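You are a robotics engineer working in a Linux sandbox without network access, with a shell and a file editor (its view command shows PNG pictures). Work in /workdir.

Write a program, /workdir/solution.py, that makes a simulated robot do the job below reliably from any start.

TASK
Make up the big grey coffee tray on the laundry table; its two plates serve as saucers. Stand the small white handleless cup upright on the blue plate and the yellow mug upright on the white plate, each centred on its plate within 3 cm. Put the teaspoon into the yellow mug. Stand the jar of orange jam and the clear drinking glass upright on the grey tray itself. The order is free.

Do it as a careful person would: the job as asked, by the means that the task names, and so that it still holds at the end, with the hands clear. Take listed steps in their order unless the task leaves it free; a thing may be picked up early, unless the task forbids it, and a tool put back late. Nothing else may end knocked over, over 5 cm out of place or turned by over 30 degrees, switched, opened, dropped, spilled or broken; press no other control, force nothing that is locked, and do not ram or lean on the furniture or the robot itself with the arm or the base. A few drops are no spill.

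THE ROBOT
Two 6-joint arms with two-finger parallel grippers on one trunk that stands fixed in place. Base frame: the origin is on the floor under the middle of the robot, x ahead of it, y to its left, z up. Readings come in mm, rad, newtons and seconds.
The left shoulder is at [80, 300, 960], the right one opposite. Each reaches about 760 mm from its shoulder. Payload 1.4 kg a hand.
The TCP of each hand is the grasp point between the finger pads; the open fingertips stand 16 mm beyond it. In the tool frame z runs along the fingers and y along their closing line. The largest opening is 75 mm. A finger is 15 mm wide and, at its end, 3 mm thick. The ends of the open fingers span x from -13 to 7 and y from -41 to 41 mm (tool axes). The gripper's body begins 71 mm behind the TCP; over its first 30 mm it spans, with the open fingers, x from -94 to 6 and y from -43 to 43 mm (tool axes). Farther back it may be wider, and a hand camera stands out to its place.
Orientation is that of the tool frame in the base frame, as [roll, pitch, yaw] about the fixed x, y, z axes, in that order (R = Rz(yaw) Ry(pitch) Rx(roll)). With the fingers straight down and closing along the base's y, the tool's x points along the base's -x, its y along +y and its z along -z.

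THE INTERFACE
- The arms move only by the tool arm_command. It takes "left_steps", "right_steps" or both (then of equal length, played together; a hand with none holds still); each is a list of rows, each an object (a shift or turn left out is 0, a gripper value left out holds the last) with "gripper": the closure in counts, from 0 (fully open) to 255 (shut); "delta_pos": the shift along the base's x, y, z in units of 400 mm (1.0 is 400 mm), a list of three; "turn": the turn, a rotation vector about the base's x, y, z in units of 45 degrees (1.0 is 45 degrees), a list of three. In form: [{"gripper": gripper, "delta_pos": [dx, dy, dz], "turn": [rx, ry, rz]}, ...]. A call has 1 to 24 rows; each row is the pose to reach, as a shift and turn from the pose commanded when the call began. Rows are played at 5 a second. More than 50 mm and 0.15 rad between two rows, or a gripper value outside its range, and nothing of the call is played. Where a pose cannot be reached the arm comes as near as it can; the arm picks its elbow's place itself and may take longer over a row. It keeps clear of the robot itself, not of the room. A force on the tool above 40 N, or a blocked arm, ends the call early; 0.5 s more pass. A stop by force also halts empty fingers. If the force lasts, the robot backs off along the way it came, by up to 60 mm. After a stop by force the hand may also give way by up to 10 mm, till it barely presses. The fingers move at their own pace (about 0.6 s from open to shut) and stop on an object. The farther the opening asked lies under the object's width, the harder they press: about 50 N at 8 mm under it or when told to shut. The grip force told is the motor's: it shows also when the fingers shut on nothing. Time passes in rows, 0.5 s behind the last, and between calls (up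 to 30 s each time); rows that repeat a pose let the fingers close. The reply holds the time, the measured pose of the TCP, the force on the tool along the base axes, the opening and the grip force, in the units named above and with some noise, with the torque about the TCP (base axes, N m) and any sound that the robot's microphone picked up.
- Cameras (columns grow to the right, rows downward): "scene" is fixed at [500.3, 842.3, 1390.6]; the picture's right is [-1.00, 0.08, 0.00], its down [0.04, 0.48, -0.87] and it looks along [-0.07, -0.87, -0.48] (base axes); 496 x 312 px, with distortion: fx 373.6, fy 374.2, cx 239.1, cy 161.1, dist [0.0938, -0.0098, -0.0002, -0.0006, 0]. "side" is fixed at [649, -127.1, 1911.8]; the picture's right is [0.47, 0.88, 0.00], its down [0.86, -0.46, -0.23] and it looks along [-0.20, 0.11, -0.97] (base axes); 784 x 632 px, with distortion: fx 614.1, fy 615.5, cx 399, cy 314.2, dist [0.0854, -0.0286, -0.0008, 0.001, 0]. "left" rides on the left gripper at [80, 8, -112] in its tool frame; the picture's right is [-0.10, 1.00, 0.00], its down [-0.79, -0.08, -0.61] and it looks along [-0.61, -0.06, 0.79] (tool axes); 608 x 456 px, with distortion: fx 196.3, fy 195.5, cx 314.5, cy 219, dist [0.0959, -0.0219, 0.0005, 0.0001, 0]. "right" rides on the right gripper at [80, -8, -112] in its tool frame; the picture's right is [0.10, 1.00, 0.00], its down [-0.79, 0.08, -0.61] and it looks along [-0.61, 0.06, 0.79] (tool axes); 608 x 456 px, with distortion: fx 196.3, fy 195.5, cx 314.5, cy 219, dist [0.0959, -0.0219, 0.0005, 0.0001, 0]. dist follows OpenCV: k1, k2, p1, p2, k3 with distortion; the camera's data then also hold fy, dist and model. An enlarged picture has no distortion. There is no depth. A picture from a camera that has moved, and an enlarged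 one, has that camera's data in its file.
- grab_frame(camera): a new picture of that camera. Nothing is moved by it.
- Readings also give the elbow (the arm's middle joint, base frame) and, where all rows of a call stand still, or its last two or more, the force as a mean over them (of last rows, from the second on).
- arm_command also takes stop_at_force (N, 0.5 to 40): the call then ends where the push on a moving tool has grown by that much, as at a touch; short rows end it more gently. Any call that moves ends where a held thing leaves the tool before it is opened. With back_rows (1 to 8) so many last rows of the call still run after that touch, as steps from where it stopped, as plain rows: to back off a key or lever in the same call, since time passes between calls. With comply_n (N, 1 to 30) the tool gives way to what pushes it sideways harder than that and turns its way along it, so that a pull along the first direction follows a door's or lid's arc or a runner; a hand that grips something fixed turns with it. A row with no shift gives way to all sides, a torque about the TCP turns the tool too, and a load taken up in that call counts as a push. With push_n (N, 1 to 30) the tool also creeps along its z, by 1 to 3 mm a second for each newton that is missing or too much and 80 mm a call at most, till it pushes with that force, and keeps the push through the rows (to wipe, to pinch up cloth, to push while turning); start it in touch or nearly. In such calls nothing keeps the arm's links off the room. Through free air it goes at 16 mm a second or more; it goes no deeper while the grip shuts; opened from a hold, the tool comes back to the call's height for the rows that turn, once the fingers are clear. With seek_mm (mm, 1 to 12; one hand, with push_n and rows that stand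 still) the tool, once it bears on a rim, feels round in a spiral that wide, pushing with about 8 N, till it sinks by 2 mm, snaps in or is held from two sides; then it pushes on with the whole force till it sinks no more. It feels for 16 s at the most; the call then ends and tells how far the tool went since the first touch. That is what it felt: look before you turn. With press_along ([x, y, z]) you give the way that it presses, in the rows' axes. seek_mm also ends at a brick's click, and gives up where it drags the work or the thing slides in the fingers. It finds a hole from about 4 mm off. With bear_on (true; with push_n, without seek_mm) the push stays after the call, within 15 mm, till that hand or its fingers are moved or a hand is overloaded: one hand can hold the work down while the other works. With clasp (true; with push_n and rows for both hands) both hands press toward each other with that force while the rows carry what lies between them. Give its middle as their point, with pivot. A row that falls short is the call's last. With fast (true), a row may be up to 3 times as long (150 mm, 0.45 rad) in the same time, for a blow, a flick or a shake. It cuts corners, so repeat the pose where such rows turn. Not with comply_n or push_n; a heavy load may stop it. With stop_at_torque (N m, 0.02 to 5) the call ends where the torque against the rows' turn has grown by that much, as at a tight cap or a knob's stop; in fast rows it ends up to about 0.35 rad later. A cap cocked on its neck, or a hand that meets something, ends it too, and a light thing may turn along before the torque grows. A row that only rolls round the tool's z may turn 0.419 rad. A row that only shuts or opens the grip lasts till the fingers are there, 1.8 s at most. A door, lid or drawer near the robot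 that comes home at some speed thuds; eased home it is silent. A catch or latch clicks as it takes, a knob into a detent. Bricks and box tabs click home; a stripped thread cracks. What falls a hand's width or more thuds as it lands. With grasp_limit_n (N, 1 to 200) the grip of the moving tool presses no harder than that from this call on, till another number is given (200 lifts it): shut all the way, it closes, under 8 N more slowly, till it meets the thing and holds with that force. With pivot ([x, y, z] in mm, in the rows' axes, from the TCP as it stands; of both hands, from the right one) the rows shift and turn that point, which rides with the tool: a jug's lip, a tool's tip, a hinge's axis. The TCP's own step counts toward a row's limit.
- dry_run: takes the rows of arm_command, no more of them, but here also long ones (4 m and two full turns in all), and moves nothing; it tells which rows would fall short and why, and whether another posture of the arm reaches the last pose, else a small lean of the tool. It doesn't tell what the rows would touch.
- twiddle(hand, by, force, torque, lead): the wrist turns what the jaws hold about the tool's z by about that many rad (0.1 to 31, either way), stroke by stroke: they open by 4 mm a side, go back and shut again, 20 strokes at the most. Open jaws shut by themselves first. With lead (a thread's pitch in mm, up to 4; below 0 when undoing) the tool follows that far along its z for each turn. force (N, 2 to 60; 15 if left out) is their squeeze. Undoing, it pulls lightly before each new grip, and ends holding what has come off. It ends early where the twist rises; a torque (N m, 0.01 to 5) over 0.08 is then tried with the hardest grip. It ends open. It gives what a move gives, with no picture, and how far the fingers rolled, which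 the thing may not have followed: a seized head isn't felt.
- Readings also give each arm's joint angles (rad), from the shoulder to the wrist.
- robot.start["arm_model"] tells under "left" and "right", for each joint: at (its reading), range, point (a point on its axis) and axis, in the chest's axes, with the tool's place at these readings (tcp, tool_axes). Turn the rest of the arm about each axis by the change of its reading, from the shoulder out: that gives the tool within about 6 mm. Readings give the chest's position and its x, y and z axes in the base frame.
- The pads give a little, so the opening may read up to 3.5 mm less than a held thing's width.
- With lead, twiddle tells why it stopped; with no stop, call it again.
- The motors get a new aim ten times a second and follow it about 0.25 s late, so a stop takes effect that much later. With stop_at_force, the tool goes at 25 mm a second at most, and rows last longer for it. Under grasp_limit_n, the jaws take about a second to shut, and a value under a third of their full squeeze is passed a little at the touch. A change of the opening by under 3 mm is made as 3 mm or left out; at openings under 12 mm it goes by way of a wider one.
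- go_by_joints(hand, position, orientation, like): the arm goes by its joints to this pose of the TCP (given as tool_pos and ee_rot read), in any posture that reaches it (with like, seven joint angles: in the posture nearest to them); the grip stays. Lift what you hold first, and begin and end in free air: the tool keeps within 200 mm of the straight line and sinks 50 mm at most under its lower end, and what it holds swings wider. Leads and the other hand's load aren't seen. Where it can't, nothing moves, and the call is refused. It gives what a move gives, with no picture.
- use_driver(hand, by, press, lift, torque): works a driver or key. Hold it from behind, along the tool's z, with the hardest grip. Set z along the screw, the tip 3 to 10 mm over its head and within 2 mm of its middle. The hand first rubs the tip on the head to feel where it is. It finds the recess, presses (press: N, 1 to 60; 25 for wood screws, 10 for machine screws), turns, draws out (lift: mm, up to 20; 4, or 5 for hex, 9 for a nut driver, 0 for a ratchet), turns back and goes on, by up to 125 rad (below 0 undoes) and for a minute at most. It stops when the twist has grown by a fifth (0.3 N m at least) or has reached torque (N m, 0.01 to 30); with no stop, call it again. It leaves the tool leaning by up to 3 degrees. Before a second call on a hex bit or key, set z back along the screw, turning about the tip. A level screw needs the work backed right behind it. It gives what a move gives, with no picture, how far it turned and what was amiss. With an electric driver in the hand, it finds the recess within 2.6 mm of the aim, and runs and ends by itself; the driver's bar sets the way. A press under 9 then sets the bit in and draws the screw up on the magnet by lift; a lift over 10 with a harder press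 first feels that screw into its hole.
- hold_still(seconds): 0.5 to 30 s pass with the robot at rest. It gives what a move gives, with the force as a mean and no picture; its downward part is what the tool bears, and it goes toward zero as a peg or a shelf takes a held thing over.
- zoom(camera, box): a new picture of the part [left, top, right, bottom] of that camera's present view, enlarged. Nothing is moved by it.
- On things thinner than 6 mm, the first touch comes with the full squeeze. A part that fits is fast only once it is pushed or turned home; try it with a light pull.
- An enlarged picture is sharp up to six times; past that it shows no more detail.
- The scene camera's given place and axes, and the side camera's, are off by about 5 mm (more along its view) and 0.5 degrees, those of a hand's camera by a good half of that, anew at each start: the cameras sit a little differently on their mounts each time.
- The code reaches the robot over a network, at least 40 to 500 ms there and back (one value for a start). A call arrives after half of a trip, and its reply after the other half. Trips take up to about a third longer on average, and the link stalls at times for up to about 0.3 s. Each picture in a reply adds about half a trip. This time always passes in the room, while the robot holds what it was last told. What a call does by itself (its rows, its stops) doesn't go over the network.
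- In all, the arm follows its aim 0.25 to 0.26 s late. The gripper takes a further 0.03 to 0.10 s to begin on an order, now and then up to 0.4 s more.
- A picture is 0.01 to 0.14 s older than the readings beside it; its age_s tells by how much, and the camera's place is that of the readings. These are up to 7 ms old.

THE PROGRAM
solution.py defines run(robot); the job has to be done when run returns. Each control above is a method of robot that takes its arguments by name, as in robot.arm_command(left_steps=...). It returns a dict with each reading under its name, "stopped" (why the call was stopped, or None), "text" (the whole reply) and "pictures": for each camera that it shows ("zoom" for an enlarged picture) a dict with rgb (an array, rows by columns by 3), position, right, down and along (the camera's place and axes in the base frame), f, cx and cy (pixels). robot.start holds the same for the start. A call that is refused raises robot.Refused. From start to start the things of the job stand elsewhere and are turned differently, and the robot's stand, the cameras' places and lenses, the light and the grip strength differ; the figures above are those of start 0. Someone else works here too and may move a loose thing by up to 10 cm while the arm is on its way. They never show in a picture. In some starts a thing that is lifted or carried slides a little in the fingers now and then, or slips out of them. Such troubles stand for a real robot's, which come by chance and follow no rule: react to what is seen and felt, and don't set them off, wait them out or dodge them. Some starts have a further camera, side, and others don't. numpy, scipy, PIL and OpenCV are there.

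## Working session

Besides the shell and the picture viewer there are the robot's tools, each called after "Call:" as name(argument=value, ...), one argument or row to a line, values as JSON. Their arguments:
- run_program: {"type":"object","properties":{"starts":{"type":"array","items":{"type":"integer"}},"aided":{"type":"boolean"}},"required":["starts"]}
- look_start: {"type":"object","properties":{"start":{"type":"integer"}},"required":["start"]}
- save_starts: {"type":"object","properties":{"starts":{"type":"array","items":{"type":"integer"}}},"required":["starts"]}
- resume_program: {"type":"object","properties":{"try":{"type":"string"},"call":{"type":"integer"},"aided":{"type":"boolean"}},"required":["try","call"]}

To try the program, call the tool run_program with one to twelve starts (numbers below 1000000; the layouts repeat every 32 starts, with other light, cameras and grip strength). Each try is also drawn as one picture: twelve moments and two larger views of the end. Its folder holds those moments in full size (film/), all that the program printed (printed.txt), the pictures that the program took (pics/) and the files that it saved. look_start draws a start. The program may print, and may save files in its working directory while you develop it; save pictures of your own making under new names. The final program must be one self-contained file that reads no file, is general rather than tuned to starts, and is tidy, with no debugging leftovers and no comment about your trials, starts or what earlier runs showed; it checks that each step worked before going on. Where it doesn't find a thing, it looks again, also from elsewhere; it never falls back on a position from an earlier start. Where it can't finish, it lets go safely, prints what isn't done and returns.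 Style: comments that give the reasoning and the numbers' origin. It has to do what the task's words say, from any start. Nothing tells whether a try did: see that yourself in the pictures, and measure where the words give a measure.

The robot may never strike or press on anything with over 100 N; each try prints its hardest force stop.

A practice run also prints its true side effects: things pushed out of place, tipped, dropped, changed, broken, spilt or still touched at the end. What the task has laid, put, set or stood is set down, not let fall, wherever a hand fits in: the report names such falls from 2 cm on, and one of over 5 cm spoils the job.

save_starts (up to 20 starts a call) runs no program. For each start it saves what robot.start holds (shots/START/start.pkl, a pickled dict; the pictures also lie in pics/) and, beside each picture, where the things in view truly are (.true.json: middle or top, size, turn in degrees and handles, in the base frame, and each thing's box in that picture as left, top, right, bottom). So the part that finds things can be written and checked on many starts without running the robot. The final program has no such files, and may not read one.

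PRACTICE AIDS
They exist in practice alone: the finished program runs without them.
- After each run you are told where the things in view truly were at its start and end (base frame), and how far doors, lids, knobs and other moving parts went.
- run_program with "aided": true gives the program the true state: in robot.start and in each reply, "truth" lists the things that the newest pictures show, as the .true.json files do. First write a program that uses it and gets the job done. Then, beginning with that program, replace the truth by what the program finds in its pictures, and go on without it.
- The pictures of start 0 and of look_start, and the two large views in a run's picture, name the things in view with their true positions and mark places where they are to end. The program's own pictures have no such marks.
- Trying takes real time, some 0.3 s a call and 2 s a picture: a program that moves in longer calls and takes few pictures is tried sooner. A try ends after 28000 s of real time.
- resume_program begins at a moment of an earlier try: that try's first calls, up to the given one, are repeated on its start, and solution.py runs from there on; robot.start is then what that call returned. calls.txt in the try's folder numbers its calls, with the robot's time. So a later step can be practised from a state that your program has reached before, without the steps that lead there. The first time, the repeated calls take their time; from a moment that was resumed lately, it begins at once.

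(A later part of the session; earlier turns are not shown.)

View /workdir/v/a.png

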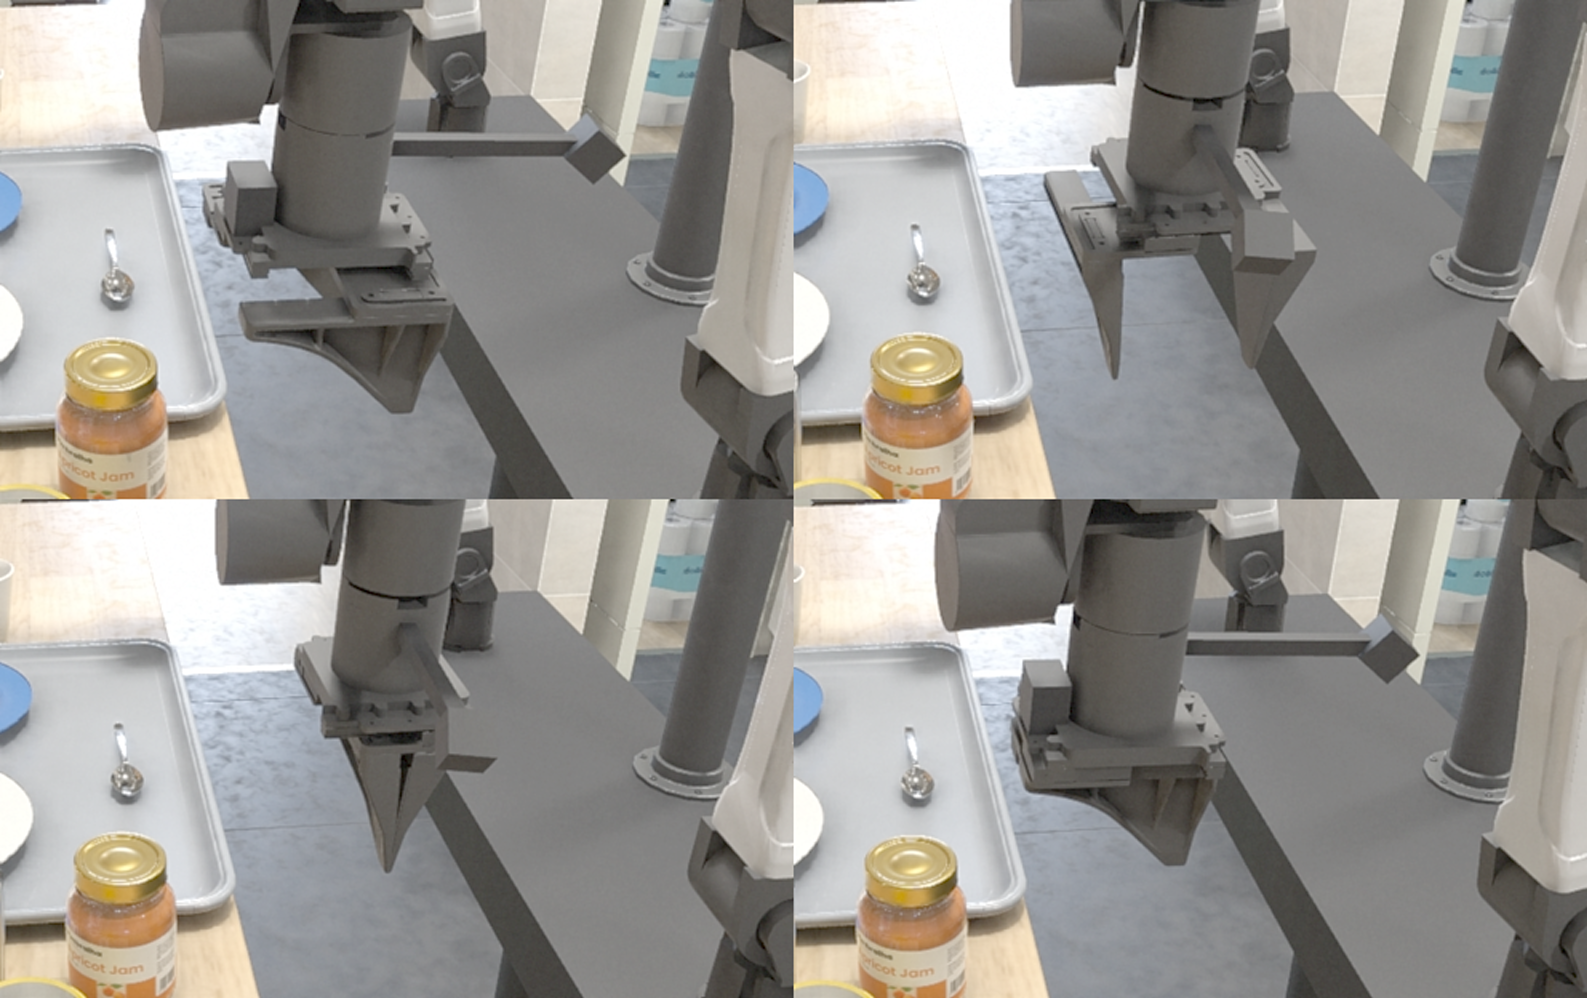

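View /workdir/v/b.png

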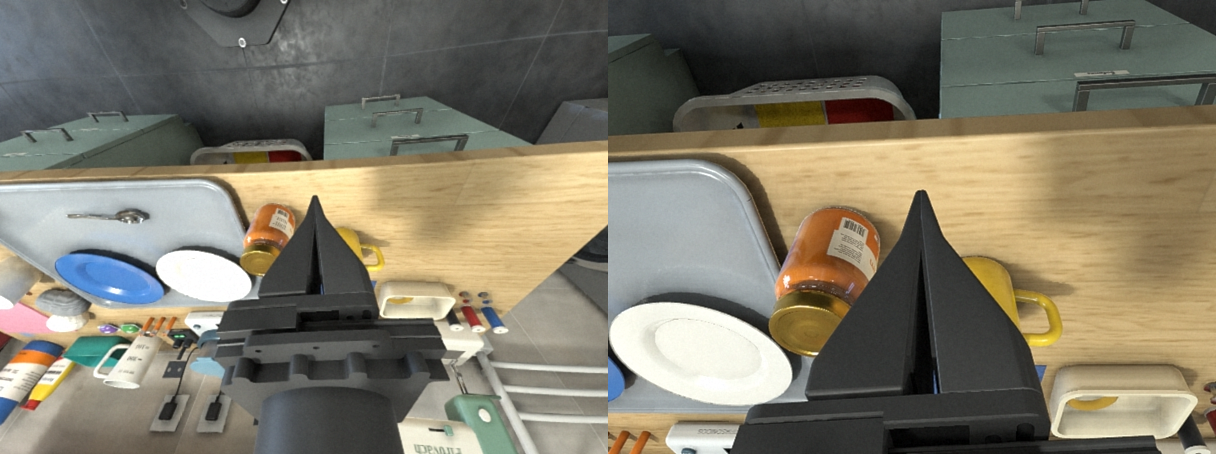

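```bash
cd /workdir; cat > t1.py <<'E'
import cv2,numpy as np,json
from scipy.spatial.transform import Rotation as Rot
def plane(name,p,rpy,ax,off):
    im=cv2.imread(f'runs/003_start0/pics/{name}.png'); c=json.load(open(f'runs/003_start0/pics/{name}.json'))
    im=(255*(im/255.)**0.5).astype(np.uint8)
    R=Rot.from_euler('xyz',rpy).as_matrix()
    a,z=np.meshgrid(np.arange(-130,120,1/3),np.arange(-200,40,1/3))
    P=np.stack([a,0*a+off,z],-1) if ax==0 else np.stack([0*a+off,a,z],-1)
    W=P@R.T+p-np.array(c['position'])
    u=c['cx']+c['f']*(W@c['right'])/(W@c['along']); v=c['cy']+c['f']*(W@c['down'])/(W@c['along'])
    o=cv2.remap(im,u.astype('f4'),v.astype('f4'),cv2.INTER_CUBIC)
    for x in range(-120,120,20): cv2.line(o,((x+130)*3,0),((x+130)*3,720),(0,0,255) if x==0 else (0,200,0),1); cv2.putText(o,str(x),((x+130)*3,12),0,.4,(0,0,255))
    for x in range(-180,40,20): cv2.line(o,(0,(x+200)*3),(750,(x+200)*3),(0,0,255) if x==0 else (0,200,0),1); cv2.putText(o,str(x),(0,(x+200)*3),0,.4,(0,0,255))
    return o
cv2.imwrite('v/a.png',np.hstack([plane('010_zoom',[328.7,325.5,1031.9],[-3.138,0.009,3.14],0,3),plane('006_zoom',[330.9,327,1031],[-3.136,0.005,1.581],1,5)]))
E
python3 t1.py
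```

```text
(no output)
```

View /workdir/v/a.png

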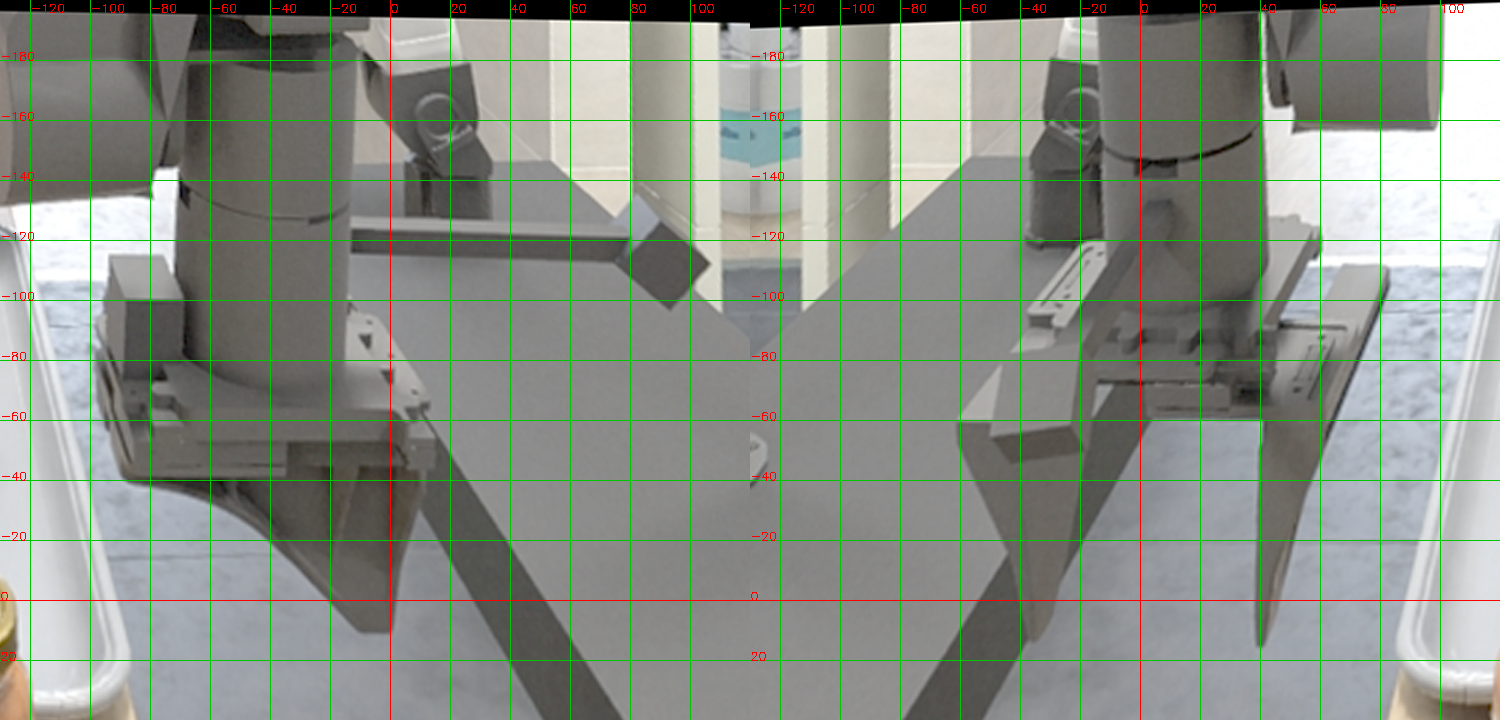

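```bash
cd /workdir; cat > t2.py <<'E'
import pickle,numpy as np
np.set_printoptions(precision=3,suppress=True,linewidth=150)
for i in [0,1,2,13,18]:
    s=pickle.load(open(f'shots/{i}/start.pkl','rb'))
    for h in['left','right']:
        m=s['arm_model'][h]; P=np.array(m['point']); A=np.array(m['axis']); T=np.array(m['tool_axes']); q=np.array(m['at'])
        # wrist point: closest of axes 6 and 7
        t=np.linalg.lstsq(np.c_[A[5],-A[6]],P[6]-P[5],rcond=None)[0]; W=P[5]+A[5]*t[0]
        d=W-P[4]
        print(i,h,'L1 %.1f L2 %.1f'%(np.linalg.norm(P[3]-P[1]),np.linalg.norm(P[4]-P[3])),'L3',np.round([d@A[4],d@A[5],np.linalg.norm(d)],1),'W in tool',T@(W-m['tcp']), 'tcp diff',np.array(m['tcp'])+s['chest position']-s[h+'_tool_pos'],q)
        c=s['pictures'][h]
        from scipy.spatial.transform import Rotation as Rot
        R=Rot.from_euler('xyz',s[h+'_ee_rot']).as_matrix()
        print('      cam',R.T@(c['position']-s[h+'_tool_pos']),R.T@c['along'],c['f'],c['cx'],c['cy'],c['dist'],c['rgb'].shape)
E
python3 t2.py; python3 -c "
import pickle
for i in range(24):
    s=pickle.load(open(f'/workdir/shots/{i}/start.pkl','rb')); c=s['pictures']['left']; d=s['pictures']['right']; print(i,c['f'],c['rgb'].shape,c['dist'],d['f'],s['pictures']['scene']['dist'][0],c['model'])
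"
```

```text
0 left L1 264.0 L2 252.2 L3 [ 0.  0. 74.] W in tool [ -43.98    -0.061 -166.351] tcp diff [-0.1  0.2  0.1] [-0.007  0.138  0.     2.066  0.937  1.569 -0.004]
      cam [  79.987    7.851 -111.013] [-0.609 -0.06   0.791] 196.3 314.5 219.0 [ 0.096 -0.022  0.001  0.     0.   ] (456, 608, 3)
0 right L1 264.1 L2 252.2 L3 [-0.1 -0.1 74. ] W in tool [ -44.062   -0.077 -166.346] tcp diff [-0.1  0.3  0.1] [ 0.004  0.136  0.     2.063  0.928  1.576 -0.007]
      cam [  80.012   -7.051 -112.1  ] [-0.608  0.058  0.792] 196.3 314.5 219.0 [ 0.096 -0.022  0.001  0.     0.   ] (456, 608, 3)
1 left L1 263.9 L2 252.3 L3 [ 0.  -0.1 74. ] W in tool [ -43.922   -0.02  -166.338] tcp diff [-0.3 -0.2 -0.2] [-0.288  0.455  0.     1.643  1.036  1.573 -0.298]
      cam [  80.307    8.063 -111.122] [-0.608 -0.06   0.791] 196.3 314.5 219.0 [ 0.096 -0.022  0.001  0.     0.   ] (456, 608, 3)
1 right L1 264.0 L2 252.2 L3 [-0. -0. 74.] W in tool [ -44.018    0.018 -166.312] tcp diff [-0.2  0.2 -0.1] [-0.557  0.506  0.     1.562  1.063  1.574 -0.555]
      cam [  80.306   -7.394 -112.206] [-0.61   0.059  0.791] 196.3 314.5 219.0 [ 0.096 -0.022  0.001  0.     0.   ] (456, 608, 3)
2 left L1 264.0 L2 252.2 L3 [ 0.   0.1 74. ] W in tool [ -44.043    0.056 -166.306] tcp diff [ 0.1 -0.2  0.1] [-0.005  0.138  0.     2.065  0.934  1.563 -0.004]
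      cam [  79.949    7.911 -111.273] [-0.609 -0.06   0.791] 196.3 314.5 219.0 [ 0.096 -0.022  0.001  0.     0.   ] (456, 608, 3)
2 right L1 264.0 L2 252.2 L3 [ 0.  0. 74.] W in tool [ -43.981    0.048 -166.278] tcp diff [ 0.1 -0.2  0. ] [-0.566  0.183  0.     2.014  0.943  1.569 -0.563]
      cam [  79.26    -8.209 -110.693] [-0.61   0.058  0.79 ] 196.3 314.5 219.0 [ 0.096 -0.022  0.001  0.     0.   ] (456, 608, 3)
13 left L1 264.0 L2 252.2 L3 [ 0.  0. 74.] W in tool [ -43.953    0.058 -166.222] tcp diff [-0.   0.  -0.2] [ 0.005  0.906  0.     0.885  1.343  1.565 -0.006]
      cam [  80.       8.021 -111.071] [-0.608 -0.061  0.791] 196.3 314.5 219.0 [ 0.096 -0.022  0.001  0.     0.   ] (456, 608, 3)
13 right L1 264.0 L2 252.2 L3 [-0.1 -0.  74. ] W in tool [ -43.982   -0.08  -166.323] tcp diff [-0.2  0.  -0.1] [-0.553  0.177  0.     2.014  0.94   1.582 -0.553]
      cam [  80.661   -7.894 -111.933] [-0.61   0.059  0.79 ] 196.3 314.5 219.0 [ 0.096 -0.022  0.001  0.     0.   ] (456, 608, 3)
18 left L1 264.0 L2 252.2 L3 [ 0.   0.1 74. ] W in tool [ -44.034    0.028 -166.242] tcp diff [-0.1  0.1  0. ] [-0.004  0.91   0.     0.883  1.343  1.578 -0.004]
      cam [  80.35     7.384 -110.957] [-0.611 -0.058  0.789] 196.3 314.5 219.0 [ 0.096 -0.022  0.001  0.     0.   ] (456, 608, 3)
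18 right L1 264.0 L2 252.3 L3 [-0.1  0.  74.1] W in tool [ -43.966    0.034 -166.202] tcp diff [-0.1  0.3 -0.2] [-0.575  0.504  0.     1.563  1.066  1.578 -0.571]
      cam [  79.841   -8.071 -111.661] [-0.611  0.06   0.79 ] 196.3 314.5 219.0 [ 0.096 -0.022  0.001  0.     0.   ] (456, 608, 3)
0 196.3 (456, 608, 3) [ 0.0959 -0.0219  0.0005  0.0001  0.    ] 196.3 0.0938 radial
1 196.3 (456, 608, 3) [ 0.0959 -0.0219  0.0005  0.0001  0.    ] 196.3 0.0938 radial
2 196.3 (456, 608, 3) [ 0.0959 -0.0219  0.0005  0.0001  0.    ] 196.3 0.0938 radial
3 196.3 (456, 608, 3) [ 0.0959 -0.0219  0.0005  0.0001  0.    ] 196.3 0.0938 radial
4 196.3 (456, 608, 3) [ 0.0959 -0.0219  0.0005  0.0001  0.    ] 196.3 0.0938 radial
5 196.3 (456, 608, 3) [ 0.0959 -0.0219  0.0005  0.0001  0.    ] 196.3 0.0938 radial
6 196.3 (456, 608, 3) [ 0.0959 -0.0219  0.0005  0.0001  0.    ] 196.3 0.0938 radial
7 196.3 (456, 608, 3) [ 0.0959 -0.0219  0.0005  0.0001  0.    ] 196.3 0.0938 radial
8 196.3 (456, 608, 3) [ 0.0959 -0.0219  0.0005  0.0001  0.    ] 196.3 0.0938 radial
9 196.3 (456, 608, 3) [ 0.0959 -0.0219  0.0005  0.0001  0.    ] 196.3 0.0938 radial
10 196.3 (456, 608, 3) [ 0.0959 -0.0219  0.0005  0.0001  0.    ] 196.3 0.0938 radial
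11 196.3 (456, 608, 3) [ 0.0959 -0.0219  0.0005  0.0001  0.    ] 196.3 0.0938 radial
12 196.3 (456, 608, 3) [ 0.0959 -0.0219  0.0005  0.0001  0.    ] 196.3 0.0938 radial
13 196.3 (456, 608, 3) [ 0.0959 -0.0219  0.0005  0.0001  0.    ] 196.3 0.0938 radial
14 196.3 (456, 608, 3) [ 0.0959 -0.0219  0.0005  0.0001  0.    ] 196.3 0.0938 radial
15 196.3 (456, 608, 3) [ 0.0959 -0.0219  0.0005  0.0001  0.    ] 196.3 0.0938 radial
16 196.3 (456, 608, 3) [ 0.0959 -0.0219  0.0005  0.0001  0.    ] 196.3 0.0938 radial
17 196.3 (456, 608, 3) [ 0.0959 -0.0219  0.0005  0.0001  0.    ] 196.3 0.0938 radial
18 196.3 (456, 608, 3) [ 0.0959 -0.0219  0.0005  0.0001  0.    ] 196.3 0.0938 radial
19 196.3 (456, 608, 3) [ 0.0959 -0.0219  0.0005  0.0001  0.    ] 196.3 0.0938 radial
20 196.3 (456, 608, 3) [ 0.0959 -0.0219  0.0005  0.0001  0.    ] 196.3 0.0938 radial
21 196.3 (456, 608, 3) [ 0.0959 -0.0219  0.0005  0.0001  0.    ] 196.3 0.0938 radial
22 196.3 (456, 608, 3) [ 0.0959 -0.0219  0.0005  0.0001  0.    ] 196.3 0.0938 radial
23 196.3 (456, 608, 3) [ 0.0959 -0.0219  0.0005  0.0001  0.    ] 196.3 0.0938 radial
```

```bash
cd /workdir; mkdir -p src; cat > kin.py <<'E'
import numpy as np
from scipy.spatial.transform import Rotation as Rot
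Z=np.array([0,0,1.])
UPPER,FORE,KINK,NECK=264.0,252.2,0.2402,74.0
WRIST=np.array([-44.0,0,-166.3])
LO=np.array([-2.58,-1.535,0.035,-1.535,0.035,-2.059]); HI=np.array([3.01,2.059,3.054,1.535,3.106,2.059])
def rx(a): c,s=np.cos(a),np.sin(a); return np.array([[1,0,0],[0,c,-s],[0,s,c]])
def ry(a): c,s=np.cos(a),np.sin(a); return np.array([[c,0,s],[0,1,0],[-s,0,c]])
def rz(a): c,s=np.cos(a),np.sin(a); return np.array([[c,-s,0],[s,c,0],[0,0,1]])
def fk(q,h,full=False):
    sg=1 if h=='left' else -1
    R=rz(-sg*q[0]); S=np.array([60,300*sg,960.])+R@[20,0,0]
    R=R@ry(q[1]); E=S+R@[0,0,UPPER]
    R=R@ry(q[2]); J=E+R@ry(-KINK)@[0,0,FORE]
    R=R@ry(q[3]); W=J+R@[0,0,NECK]
    R=R@rx(-sg*(q[4]-np.pi/2))@rz(-sg*q[5])
    p=W-R@WRIST
    return (p,R,(S,E,J,W)) if full else (p,R)
def ik(p,R,h):
    sg=1 if h=='left' else -1
    W=p+R@WRIST-[60,300*sg,960.]
    az=np.arctan2(W[1],W[0]); L=rz(-az)@R
    ph=np.arctan2(L[0,2],L[2,2])%(2*np.pi)
    M=ry(-ph)@L
    a=np.arctan2(-M[1,2],M[2,2]); b=np.arctan2(-M[0,1],M[0,0])
    r=np.hypot(W[0],W[1])-20-NECK*np.sin(ph); z=W[2]-NECK*np.cos(ph)
    c=(r*r+z*z-UPPER**2-FORE**2)/(2*UPPER*FORE)
    if abs(c)>1: return None
    e=np.arccos(c); q2=np.arctan2(r,z)-np.arctan2(FORE*np.sin(e),UPPER+FORE*np.cos(e))
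    return np.array([-sg*az,q2,e+KINK,ph-q2-e-KINK,np.pi/2-sg*a,-sg*b])
def slack(p,R,h):
    q=ik(p,R,h)
    if q is None: return -1
    return min((q-LO).min(),(HI-q).min(),q[2]-KINK-0.25)
def orient(az,tilt,roll=0): return rz(az)@ry(np.pi-tilt)@rx(roll)
def J(r,h): return np.delete(np.array(r[h+'_joint angles']),2)
def pose(r,h): return np.array(r[h+'_tool_pos']), Rot.from_euler('xyz',r[h+'_ee_rot']).as_matrix()
E
cat > t3.py <<'E'
from kin import *
import pickle
np.set_printoptions(precision=3,suppress=True,linewidth=170)
for i in [0,1,13]:
    s=pickle.load(open(f'shots/{i}/start.pkl','rb'))
    for h in['left','right']:
        p,R=fk(J(s,h),h); p0,R0=pose(s,h)
        print(p-p0,Rot.from_matrix(R@R0.T).as_rotvec(),ik(p0,R0,h)-J(s,h))
print('min tilt (deg) by radial distance from base axis (cols) and z (rows)')
rs=np.arange(200,720,40); print('    ',rs)
for z in [870,900,930,960,1000,1050,1100,1150,1200,1250,1300,1400]:
    row=[]
    for r in rs:
        ok=[t for t in range(-40,100,2) if slack(np.array([60+r,300,z]),orient(0,np.radians(t)),'left')>0.08]
        row.append(ok[0] if ok else 999)
    print('%4d'%z,np.array(row))
E
python3 t3.py
```

```text
[-0.173  0.051 -0.02 ] [-0.    -0.001  0.002] [ 0.001  0.001 -0.001  0.001  0.    -0.002]
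[-0.28   0.072  0.173] [-0.001  0.    -0.001] [-0.001  0.001 -0.    -0.001 -0.001 -0.001]
[-0.354 -0.194 -0.395] [-0.002  0.001  0.001] [ 0.    -0.001 -0.001 -0.     0.001 -0.   ]
[-0.18   0.329 -0.094] [ 0. -0. -0.] [-0.     0.001 -0.002  0.001  0.    -0.001]
[-0.294  0.235 -0.38 ] [0.001 0.002 0.001] [ 0.    -0.002  0.001 -0.002 -0.001 -0.   ]
[0.118 0.118 0.101] [ 0.    -0.002  0.001] [ 0.     0.002 -0.001  0.001  0.001  0.001]
min tilt (deg) by radial distance from base axis (cols) and z (rows)
     [200 240 280 320 360 400 440 480 520 560 600 640 680]
 870 [-40 -34 -28 -22 -16 -10  -2   6  14  24  32  42  52]
 900 [-34 -28 -22 -18 -12  -6   0   8  18  26  34  44  54]
 930 [-26 -22 -16 -12  -8  -2   4  10  20  28  38  46  56]
 960 [-16 -14 -10  -6  -2   2   8  14  24  32  40  48  58]
1000 [-4 -2 -2  2  4  8 14 20 28 36 44 52 62]
1050 [12 10 10 12 14 18 22 28 36 42 50 58 68]
1100 [26 22 22 22 24 26 30 36 44 50 58 66 74]
1150 [36 34 32 32 32 36 40 46 52 58 64 72 82]
1200 [46 44 42 42 42 44 50 54 60 66 74 80 90]
1250 [ 56  54  52  52  52  56  60  64  70  76  82  90 999]
1300 [ 66  62  62  62  64  68  70  76  80  86  92 999 999]
1400 [ 86  84  86  86  88  90  92  96 999 999 999 999 999]
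```

```bash
cd /workdir; cat > exp_base.py <<'E'
import pickle
class Arm:
    def __init__(s,robot,h):
        s.robot,s.h=robot,h; s.r=robot.start; s.p,s.R=pose(s.r,h); s.log=[]
    def rows(s,way,step=35,ang=0.1):
        out=[]; p0,R0=s.p,s.R
        for p,R in way:
            rv=Rot.from_matrix(R@R0.T).as_rotvec()
            n=int(max(np.linalg.norm(p-p0)/step,np.linalg.norm(rv)/ang)+1)
            for i in range(1,n+1): out.append((p0+(p-p0)*i/n,Rot.from_rotvec(rv*i/n).as_matrix()@R0))
            p0,R0=p,R
        return out
    def go(s,*way,step=35,ang=0.1,hold=1,**kw):
        rows=s.rows([(np.array(p,float),R) for p,R in way],step,ang); rows+=[rows[-1]]*hold
        for p,R in rows:
            if slack(p,R,s.h)<0: print('UNREACH',p.round(),ik(p,R,s.h))
        for i in range(0,len(rows),24):
            st=[{'delta_pos':list((p-s.p)/400),'turn':list(Rot.from_matrix(R@s.R.T).as_rotvec()/(np.pi/4))} for p,R in rows[i:i+24]]
            s.r=s.robot.arm_command(**{s.h+'_steps':st},**kw); s.p,s.R=rows[i:i+24][-1]
            if s.r['stopped'] or 'reach' in s.r['text']: print(s.r['stopped'],[l for l in s.r['text'].split('\n') if 'reach' in l])
            if s.r['stopped']: return s.r
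        return s.r
    def grip(s,g,**kw):
        s.r=s.robot.arm_command(**{s.h+'_steps':[{'gripper':g}]},**kw); return s.r
    def snap(s,tag=''):
        g=s.robot.grab_frame(camera=s.h)
        s.log.append(dict(h=s.h,tag=tag,cmd=(s.p,s.R),r={k:v for k,v in s.r.items() if k not in('pictures','text')},pic=g['pictures'][s.h],truth=g.get('truth')))
        return g
    def polar(s,az,r,z,tilt,yaw=0,roll=0):
        sg=1 if s.h=='left' else -1; a=np.radians(az)*sg
        return np.array([60+r*np.cos(a),300*sg+r*np.sin(a),z]),orient(a+np.radians(yaw)*sg,np.radians(tilt),np.radians(roll)*sg)
E
cat kin.py exp_base.py > solution.py; cat >> solution.py <<'E'
def run(robot):
    A=[Arm(robot,h) for h in('left','right')]
    for a in A:
        a.snap('start')
        a.go((a.p+[0,0,110],a.R)); a.snap()
        for v in [(0,250,1080,25),(0,200,1150,42),(-25,200,1150,42),(-25,300,1200,48),(-35,380,1100,32),(-30,480,1060,38),(-25,540,1030,45),(-25,540,1030,60),(-25,450,1030,35,25),(-25,450,1030,35,-25),(-45,420,1020,25),(-45,420,1020,30,0,25),(0,420,1020,25),(15,420,1030,40),(0,330,1020,10),(0,250,1080,25),(0,200,1150,42)]:
            a.go(a.polar(*v)); a.snap(str(v))
            p,R=pose(a.r,a.h); print(a.h,v,(p-a.p).round(1),np.degrees(Rot.from_matrix(R@a.R.T).as_rotvec()).round(1),a.r[a.h+'_contact_force'])
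    pickle.dump(A[0].log+A[1].log,open('log.pkl','wb'))
E
```

```text
(no output)
```

Call:
run_program(
  starts=[0,17,16],
  aided=true,
)

```text
start 0: the program ran to its end; ended at 72 s after 74 calls; force stops 0; side effects: none; picture: runs/004_start0/film.png
truly, at the start (base frame, mm): small cup middle [591.0, -356.0, 899.0], turned 20.0 degrees; plate middle [630.0, -166.0, 875.0], turned 90.0 degrees; mug middle [532.0, 370.0, 901.0], turned 90.0 degrees; plate middle [630.0, 46.0, 875.0], turned 90.0 degrees; teaspoon middle [450.0, -60.0, 871.0], turned 90.0 degrees; apricot jam jar middle [471.0, 233.0, 911.0], turned 151.0 degrees; drip tray top [570.0, -60.0, 864.0], turned 90.0 degrees; drinking glass middle [584.0, 249.0, 913.0], turned -165.0 degrees; lid middle [471.0, 233.0, 959.0], turned 151.0 degrees; drip tray middle [570.0, -60.0, 869.0], turned 90.0 degrees; rolled sports sock pair middle [712.0, -347.0, 883.0]; coin middle [700.0, -470.0, 861.0], turned 90.0 degrees; denim patch middle [733.0, 352.0, 861.0], its own corners [[673.0, 438.0, 862.0], [662.0, 280.0, 862.0], [789.0, 268.0, 863.0], [800.0, 426.0, 861.0]], 100% lying open
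truly, at the end (base frame, mm): small cup middle [591.0, -356.0, 899.0], turned 20.0 degrees; plate middle [630.0, -166.0, 875.0], turned 90.0 degrees; mug middle [532.0, 370.0, 901.0], turned 90.0 degrees; plate middle [630.0, 46.0, 875.0], turned 90.0 degrees; teaspoon middle [450.0, -60.0, 871.0], turned 90.0 degrees; apricot jam jar middle [471.0, 233.0, 911.0], turned 151.0 degrees; drip tray top [570.0, -60.0, 864.0], turned 90.0 degrees; drinking glass middle [584.0, 249.0, 913.0], turned -165.0 degrees; lid middle [471.0, 233.0, 959.0], turned 151.0 degrees
truly, parts that move: ultrasonic start button slides from 0 (shut) to 4 (open) mm: -0 at the start, -0 to -0 on the way, -0 at the end; button press lever turns from -55 (shut) to 0 (open) degrees: -55 at the start, -55 to -55 on the way, -55 at the end; peg drawer slides from 0 (shut) to 368 (open) mm: 0 at the start, 0 to 0 on the way, 0 at the end
ft (-25, 200, 1150, 42) [-1.  -0.3 -1.7] [-0.1  0.5 -0.2] [0.8, 1.9, -0.3]
left (-25, 300, 1200, 48) [ 0.3 -0.2 -2.9] [0.1 0.4 0. ] [1.5, 1.0, 1.1]
left (-35, 380, 1100, 32) [ 0.   2.3 -0.8] [0.2 0.2 0.3] [-4.2, 4.6, -5.0]
left (-30, 480, 1060, 38) [-3.6  1.5  0.7] [ 0.2  0.2 -0.1] [-3.4, 0.9, -2.3]
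left (-25, 540, 1030, 45) [-1.3  1.7  4.6] [-0.2 -0.6  0.1] [-1.0, -0.5, 1.0]
left (-25, 540, 1030, 60) [ 0.7  0.8 -4.5] [0.4 0.6 0.2] [0.9, -0.9, -0.5]
left (-25, 450, 1030, 35, 25) [-0.3  1.1  0.7] [-0.2 -0.1 -0.2] [-4.4, 2.7, -2.9]
left (-25, 450, 1030, 35, -25) [-0.2  0.1  1.6] [-0.1 -0.4  0.4] [-2.9, 0.6, -1.3]
left (-45, 420, 1020, 25) [-2.4 -0.7  3. ] [-0.7 -0.2 -0.3] [-2.2, 2.9, -1.2]
left (-45, 420, 1020, 30, 0, 25) [-0.8  0.1  0.5] [ 0.5 -0.1  0.4] [6.0, -4.1, 3.1]
left (0, 420, 1020, 25) [ 0.  -2.1  1.7] [-0.1 -0.3 -0.4] [3.8, 0.2, 2.0]
left (15, 420, 1030, 40) [ 1.9 -0.9 -2.4] [ 0.3  0.7 -0. ] [2.0, 0.1, 0.0]
left (0, 330, 1020, 10) [-1.9  1.2  0.7] [ 0.1 -0.3  0.1] [-4.3, 0.2, -2.2]
left (0, 250, 1080, 25) [2.5 0.8 1.6] [ 0.1 -0.8  0.4] [1.8, -1.0, 1.1]
left (0, 200, 1150, 42) [ 1.4  0.6 -1. ] [ 0.1 -0.1  0.3] [1.0, 0.0, -0.2]
right (0, 250, 1080, 25) [-1.7  0.6 -2.9] [-0.2  1.2  0.3] [-2.0, 0.4, -4.1]
right (0, 200, 1150, 42) [ 0.8  0.8 -1.6] [-0.2  0.4 -0.1] [-0.6, -0.2, -1.1]
right (-25, 200, 1150, 42) [-1.2 -0.6  0.6] [-0.  -0.3 -0.9] [-0.2, -1.6, 0.1]
right (-25, 300, 1200, 48) [-1.3 -1.4 -0.4] [-0.3 -0.   0.3] [-1.1, -1.7, -3.7]
right (-35, 380, 1100, 32) [-1.  -1.2  0.3] [ 0.1 -0.2 -0.2] [-2.6, -2.5, -2.9]
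right (-30, 480, 1060, 38) [-4.3 -1.7  0.7] [-0.4  0.3  0.5] [-4.9, -2.6, -3.8]
right (-25, 540, 1030, 45) [-4.5 -1.9 -0.4] [-0.4  0.1  0.4] [-6.7, -2.8, -2.9]
right (-25, 540, 1030, 60) [ 0.6  0.4 -5. ] [-0.7  0.8  0.1] [7.6, 5.2, 1.6]
right (-25, 450, 1030, 35, 25) [-2.  -0.4  0.8] [ 0.2 -0.2  0.4] [-4.4, -2.7, -3.6]
right (-25, 450, 1030, 35, -25) [-1.6  0.5  2.7] [ 0.1 -0.5 -0.5] [-3.7, -0.3, -1.2]
right (-45, 420, 1020, 25) [-0.9 -0.2 -1.6] [ 0.3 -0.   0.4] [-2.4, -2.5, -2.5]
right (-45, 420, 1020, 30, 0, 25) [-0.1  0.2  3.7] [ 0.1 -0.5 -0.6] [1.2, 0.2, 2.4]
right (0, 420, 1020, 25) [-1.3  1.5  0. ] [ 0.1 -0.3  0.3] [-3.0, 0.4, -1.2]
right (15, 420, 1030, 40) [ 0.6  0.8 -3.3] [-0.1  1.   0.4] [3.4, -1.0, 2.2]
right (0, 330, 1020, 10) [-2.1 -0.5  0.3] [-0.4 -0.2 -0.2] [-3.3, -0.4, -2.2]
right (0, 250, 1080, 25) [-1.7  0.5  1.5] [-0.3  0.2 -0. ] [2.9, 0.8, 4.4]
right (0, 200, 1150, 42) [ 1.5 -1.8 -1. ] [-0.2  0.2 -0.3] [0.1, 1.8, -0.4]

start 17: the program ran to its end; ended at 67 s after 74 calls; force stops 0; side effects: none; picture: runs/004_start17/film.png
truly, at the start (base frame, mm): small cup middle [564.0, -394.0, 899.0], turned -51.0 degrees; plate middle [630.0, -166.0, 875.0], turned 90.0 degrees; mug middle [567.0, 352.0, 901.0], turned 90.0 degrees; plate middle [630.0, 46.0, 875.0], turned 90.0 degrees; teaspoon middle [450.0, -60.0, 871.0], turned 90.0 degrees; apricot jam jar middle [446.0, 341.0, 911.0], turned 99.0 degrees; drip tray top [570.0, -60.0, 864.0], turned 90.0 degrees; drinking glass middle [570.0, 220.0, 913.0], turned 90.0 degrees; lid middle [446.0, 341.0, 959.0], turned 99.0 degrees; coin middle [700.0, -470.0, 861.0], turned 90.0 degrees; peg drawer middle [623.0, -600.0, 668.0], slid to 0.0 (shut 0.0, open 368.0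); rolled sports sock pair middle [712.0, -347.0, 883.0]; denim patch middle [733.0, 352.0, 861.0], its own corners [[673.0, 438.0, 862.0], [662.0, 280.0, 862.0], [789.0, 268.0, 863.0], [800.0, 426.0, 861.0]], 100% lying open; drip tray middle [570.0, -60.0, 869.0], turned 90.0 degrees
truly, at the end (base frame, mm): small cup middle [564.0, -394.0, 899.0], turned -51.0 degrees; plate middle [630.0, -166.0, 875.0], turned 90.0 degrees; mug middle [567.0, 352.0, 901.0], turned 90.0 degrees; plate middle [630.0, 46.0, 875.0], turned 90.0 degrees; teaspoon middle [450.0, -60.0, 871.0], turned 90.0 degrees; apricot jam jar middle [446.0, 341.0, 911.0], turned 99.0 degrees; drip tray top [570.0, -60.0, 864.0], turned 90.0 degrees; drinking glass middle [570.0, 220.0, 913.0], turned 90.0 degrees; lid middle [446.0, 341.0, 959.0], turned 99.0 degrees
truly, parts that move: peg drawer slides from 0 (shut) to 368 (open) mm: 0 at the start, 0 to 0 on the way, 0 at the end; ultrasonic start button slides from 0 (shut) to 4 (open) mm: -0 at the start, -0 to -0 on the way, -0 at the end
0.5, 1.7, -2.5]
left (-25, 200, 1150, 42) [-1.5  0.3 -1.8] [0.1 0.4 0.2] [0.5, 2.9, -2.5]
left (-25, 300, 1200, 48) [-2.2  0.6 -2.2] [0.1 0.7 0.1] [-2.2, -0.4, -3.2]
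left (-35, 380, 1100, 32) [-1.   3.   0.2] [ 0.2 -0.   0.5] [-2.8, 2.8, -3.8]
left (-30, 480, 1060, 38) [-4.5  1.4 -1. ] [ 0.2  0.5 -0.1] [-5.7, 1.8, -3.2]
left (-25, 540, 1030, 45) [-4.1  0.  -0.1] [ 0.4  0.6 -0.1] [-6.5, 2.2, -2.8]
left (-25, 540, 1030, 60) [ 0.3 -1.5 -4.1] [ 0.2  0.9 -0.1] [8.7, -2.8, 2.2]
left (-25, 450, 1030, 35, 25) [-0.7  0.5  0.9] [-0.5 -0.4 -0.1] [-7.8, 3.9, -4.8]
left (-25, 450, 1030, 35, -25) [-1.5 -0.2  2.2] [ 0.  -0.3  0.3] [1.1, -0.7, 0.4]
left (-45, 420, 1020, 25) [-1.2 -0.3  2.6] [-0.8 -0.5 -0.3] [-3.4, 4.3, -2.0]
left (-45, 420, 1020, 30, 0, 25) [-0.2 -0.3 -0.5] [0.4 0.  0.3] [2.6, -1.4, 2.3]
left (0, 420, 1020, 25) [-0.9 -1.6  2. ] [-0.3 -0.2 -0.3] [-4.9, 0.0, -2.5]
left (15, 420, 1030, 40) [ 0.  -0.  -2.6] [-0.   0.7 -0.1] [3.8, 0.2, 2.0]
left (0, 330, 1020, 10) [-1.4  1.7  1.6] [ 0.2 -0.4  0.1] [-3.4, 0.6, -3.0]
left (0, 250, 1080, 25) [ 1.7 -0.6 -0.9] [ 0.   0.  -0.1] [3.5, 1.2, 3.9]
left (0, 200, 1150, 42) [ 1.7 -0.7 -2. ] [ 0.   0.1 -0. ] [2.3, -3.1, 1.7]
right (0, 250, 1080, 25) [0.3 0.7 0.4] [0.3 0.3 0.5] [1.8, -0.3, 1.3]
right (0, 200, 1150, 42) [ 0.4 -0.1 -1.7] [-0.1 -0.1 -0. ] [0.5, 1.7, -1.4]
right (-25, 200, 1150, 42) [-1.3 -0.5 -1.7] [0.  0.3 0. ] [-0.9, -2.4, -2.7]
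right (-25, 300, 1200, 48) [-1.7 -0.4 -1.2] [ 0.   0.4 -0. ] [-1.3, -0.3, -3.2]
right (-35, 380, 1100, 32) [-1.  -3.  -0.2] [-0.1  0.1 -0.8] [-3.4, -3.1, -4.2]
right (-30, 480, 1060, 38) [-3.7  0.5  2.1] [0.  0.  0.2] [1.2, 2.0, 1.1]
right (-25, 540, 1030, 45) [-1.8 -0.1  4.6] [ 0.  -0.1 -0.2] [0.4, 0.4, 1.6]
right (-25, 540, 1030, 60) [ 1.1  1.6 -3.4] [-0.1  0.7 -0.2] [4.1, 2.4, 1.6]
right (-25, 450, 1030, 35, 25) [-0.5 -1.3  2.9] [ 0.3 -0.3  0.2] [-2.0, -1.9, -0.5]
right (-25, 450, 1030, 35, -25) [-1.2  0.7  1.9] [-0.  -0.2 -0.2] [1.8, 0.6, 2.3]
right (-45, 420, 1020, 25) [-1.2 -1.2  3.1] [ 0.5 -0.2  0.2] [-2.9, -2.6, -2.0]
right (-45, 420, 1020, 30, 0, 25) [-0.5  0.4 -0.6] [-0.3 -0.1 -0.2] [-0.2, 0.8, -0.7]
right (0, 420, 1020, 25) [-2.7  1.2  1.4] [ 0.1 -0.2  0.4] [-4.4, 0.9, -2.6]
right (15, 420, 1030, 40) [-0.2  0.  -3.2] [0.  0.7 0.2] [3.1, -0.7, 1.1]
right (0, 330, 1020, 10) [-0.9 -1.3 -0.7] [ 0.  -0.1  0.2] [-1.8, -1.2, -2.0]
right (0, 250, 1080, 25) [ 3.4 -0.8  1. ] [-0.1 -0.4 -0. ] [1.3, -0.1, 2.0]
right (0, 200, 1150, 42) [ 1.3  0.  -2.3] [-0.1  0.1 -0. ] [0.5, 0.0, -3.6]

start 16: the program ran to its end; ended at 76 s after 74 calls; force stops 0; side effects: none; picture: runs/004_start16/film.png
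truly, at the start (base frame, mm): small cup middle [432.0, -438.0, 899.0], turned -38.0 degrees; plate middle [580.0, -216.0, 875.0], turned 90.0 degrees; mug middle [503.0, 416.0, 901.0], turned 90.0 degrees; plate middle [580.0, -4.0, 875.0], turned 90.0 degrees; teaspoon middle [400.0, -110.0, 871.0], turned 90.0 degrees; apricot jam jar middle [362.0, 193.0, 911.0], turned 87.0 degrees; drip tray top [520.0, -110.0, 864.0], turned 90.0 degrees; drinking glass middle [505.0, 185.0, 913.0], turned 153.0 degrees; lid middle [362.0, 193.0, 959.0], turned 87.0 degrees; denim patch middle [683.0, 302.0, 861.0], its own corners [[623.0, 388.0, 862.0], [612.0, 230.0, 862.0], [739.0, 218.0, 863.0], [750.0, 376.0, 861.0]], 100% lying open; coin middle [650.0, -520.0, 861.0], turned 90.0 degrees; brass bangle middle [670.0, 445.0, 870.0], turned 90.0 degrees; rolled sports sock pair middle [662.0, -397.0, 883.0]; thread drawer middle [573.0, 490.0, 668.0], slid to 0.0 (shut 0.0, open 368.0); notions tray middle [670.0, 470.0, 880.0], turned -90.0 degrees; peg drawer middle [573.0, -650.0, 668.0], slid to 0.0 (shut 0.0, open 368.0)
truly, at the end (base frame, mm): small cup middle [432.0, -438.0, 899.0], turned -38.0 degrees; plate middle [580.0, -216.0, 875.0], turned 90.0 degrees; mug middle [503.0, 416.0, 901.0], turned 90.0 degrees; plate middle [580.0, -4.0, 875.0], turned 90.0 degrees; teaspoon middle [400.0, -110.0, 871.0], turned 90.0 degrees; apricot jam jar middle [362.0, 193.0, 911.0], turned 87.0 degrees; drip tray top [520.0, -110.0, 864.0], turned 90.0 degrees; drinking glass middle [505.0, 185.0, 913.0], turned 153.0 degrees; lid middle [362.0, 193.0, 959.0], turned 87.0 degrees; drip tray middle [520.0, -110.0, 869.0], turned 90.0 degrees
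truly, parts that move: thread drawer slides from 0 (shut) to 368 (open) mm: 0 at the start, 0 to 0 on the way, 0 at the end; peg drawer slides from 0 (shut) to 368 (open) mm: 0 at the start, 0 to 0 on the way, 0 at the end; button press lever turns from -55 (shut) to 0 (open) degrees: -55 at the start, -55 to -55 on the way, -55 at the end; ultrasonic start button slides from 0 (shut) to 4 (open) mm: -0 at the start, -0 to -0 on the way, -0 at the end; bobbin winder slider slides from 0 (shut) to 30 (open) mm: 0 at the start, 0 to 0 on the way, 0 at the end
 [1.0, 0.0, -2.7]
left (-25, 200, 1150, 42) [-0.1  1.6 -1.1] [-0.2  0.2  0.3] [0.1, 2.2, -3.0]
left (-25, 300, 1200, 48) [-4.7  2.5 -0.5] [ 0.1  0.3 -0.1] [-1.1, 1.8, -3.1]
left (-35, 380, 1100, 32) [-1.9  5.2 -1. ] [0.2 0.1 0.5] [-3.7, 2.4, -4.9]
left (-30, 480, 1060, 38) [-1.9  0.2  3.8] [ 0.3  0.3 -0.2] [-5.9, 1.9, -3.8]
left (-25, 540, 1030, 45) [-2.9 -0.8  4.4] [ 0.3  0.2 -0.1] [-9.2, 4.0, -5.6]
left (-25, 540, 1030, 60) [ 0.6 -1.4 -2.1] [0.4 0.6 0.2] [4.7, -2.9, 1.3]
left (-25, 450, 1030, 35, 25) [-0.3  1.3  1.8] [-0.2 -0.2 -0.3] [-4.3, 2.6, -2.8]
left (-25, 450, 1030, 35, -25) [-0.7  0.1  0.2] [-0.1 -0.3  0.4] [-8.8, 0.5, -3.5]
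left (-45, 420, 1020, 25) [0.4 0.6 4.1] [-0.8 -0.3 -0.5] [-2.0, 3.4, -1.4]
left (-45, 420, 1020, 30, 0, 25) [1.1 0.6 2.7] [ 0.  -0.1  0.3] [-2.3, 0.7, 0.3]
left (0, 420, 1020, 25) [-1.5 -4.6  1.6] [-0.3 -0.3 -0.3] [-4.1, 0.8, -3.1]
left (15, 420, 1030, 40) [-0.5 -0.4 -4.4] [0.  0.6 0. ] [7.4, 1.5, 3.4]
left (0, 330, 1020, 10) [-1.7 -1.5  0.2] [-0.1 -0.1  0. ] [-7.6, 1.2, -4.2]
left (0, 250, 1080, 25) [ 4.2 -0.7 -0.6] [ 0.1 -0.1  0.2] [3.6, 0.5, 3.7]
left (0, 200, 1150, 42) [ 1.6 -0.5 -1.4] [0.  0.  0.3] [0.3, -2.5, -2.6]
right (0, 250, 1080, 25) [-2.6 -1.8 -3.3] [0.2 0.8 0.3] [0.5, -1.4, 0.0]
right (0, 200, 1150, 42) [ 0.7 -1.5 -3.1] [0.1 0.3 0.1] [1.3, -1.3, -0.5]
right (-25, 200, 1150, 42) [-0.2 -2.  -1.8] [-0.   0.2 -0.4] [0.6, 0.9, 0.4]
right (-25, 300, 1200, 48) [-1.1  0.4 -1.3] [-0.2 -0.   0.2] [-1.3, -2.0, -3.1]
right (-35, 380, 1100, 32) [ 1.3 -0.3  4.3] [ 0.1 -0.3 -0.5] [-3.8, -3.3, -4.3]
right (-30, 480, 1060, 38) [-2.2  2.3  2.5] [-0.2  0.1  0.3] [-4.1, -1.9, -3.5]
right (-25, 540, 1030, 45) [-1.9  0.6  3.4] [ 0.  -0.1  0.2] [-3.9, -1.7, -1.2]
right (-25, 540, 1030, 60) [ 0.7  1.6 -4.2] [-0.3  0.5  0.1] [4.2, 2.8, 2.2]
right (-25, 450, 1030, 35, 25) [-0.5  0.5  3.2] [ 0.3 -0.3  0.1] [-4.0, -3.7, -3.4]
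right (-25, 450, 1030, 35, -25) [-0.9 -0.3  1.4] [-0.2 -0.4 -0.4] [-4.9, -1.8, -2.4]
right (-45, 420, 1020, 25) [-0.1 -1.6 -0.3] [ 0.5 -0.5  0.1] [-3.1, -3.3, -2.5]
right (-45, 420, 1020, 30, 0, 25) [-0.1  0.6  2.6] [ 0.1 -0.4 -0.4] [0.4, 0.5, 1.6]
right (0, 420, 1020, 25) [0.2 2.2 4.7] [ 0.2 -0.4  0.4] [-4.5, 1.0, -2.0]
right (15, 420, 1030, 40) [ 1.9  0.6 -1. ] [-0.   1.   0.1] [4.9, -0.6, 2.0]
right (0, 330, 1020, 10) [ 1.5 -1.9  0.7] [-0.2 -0.5 -0.4] [-3.8, 0.2, -2.2]
right (0, 250, 1080, 25) [ 2.3 -1.2  1.6] [-0.1  0.4 -0.2] [2.8, -0.5, 4.1]
right (0, 200, 1150, 42) [ 4.  -0.9  0.9] [0.  0.4 0. ] [1.0, 1.9, 2.9]
```

```bash
cd /workdir; ls runs/004_start0; python3 -c "
import pickle,cv2,numpy as np
L=pickle.load(open('runs/004_start0/log.pkl','rb'))
ims=[]
for i in [2,3,4,5,6,7,14,22,23]:
    e=L[i]; im=e['pic']['rgb'][::-1,::-1,::-1].copy(); cv2.putText(im,e['h']+e['tag'],(5,20),0,.6,(0,0,255),2); ims.append(im)
cv2.imwrite('v/a.png',np.vstack([np.hstack(ims[r*3:r*3+3]) for r in range(3)]))
"
```

```text
calls.txt
film
film.png
log.pkl
pics
printed.txt
solution.py
```

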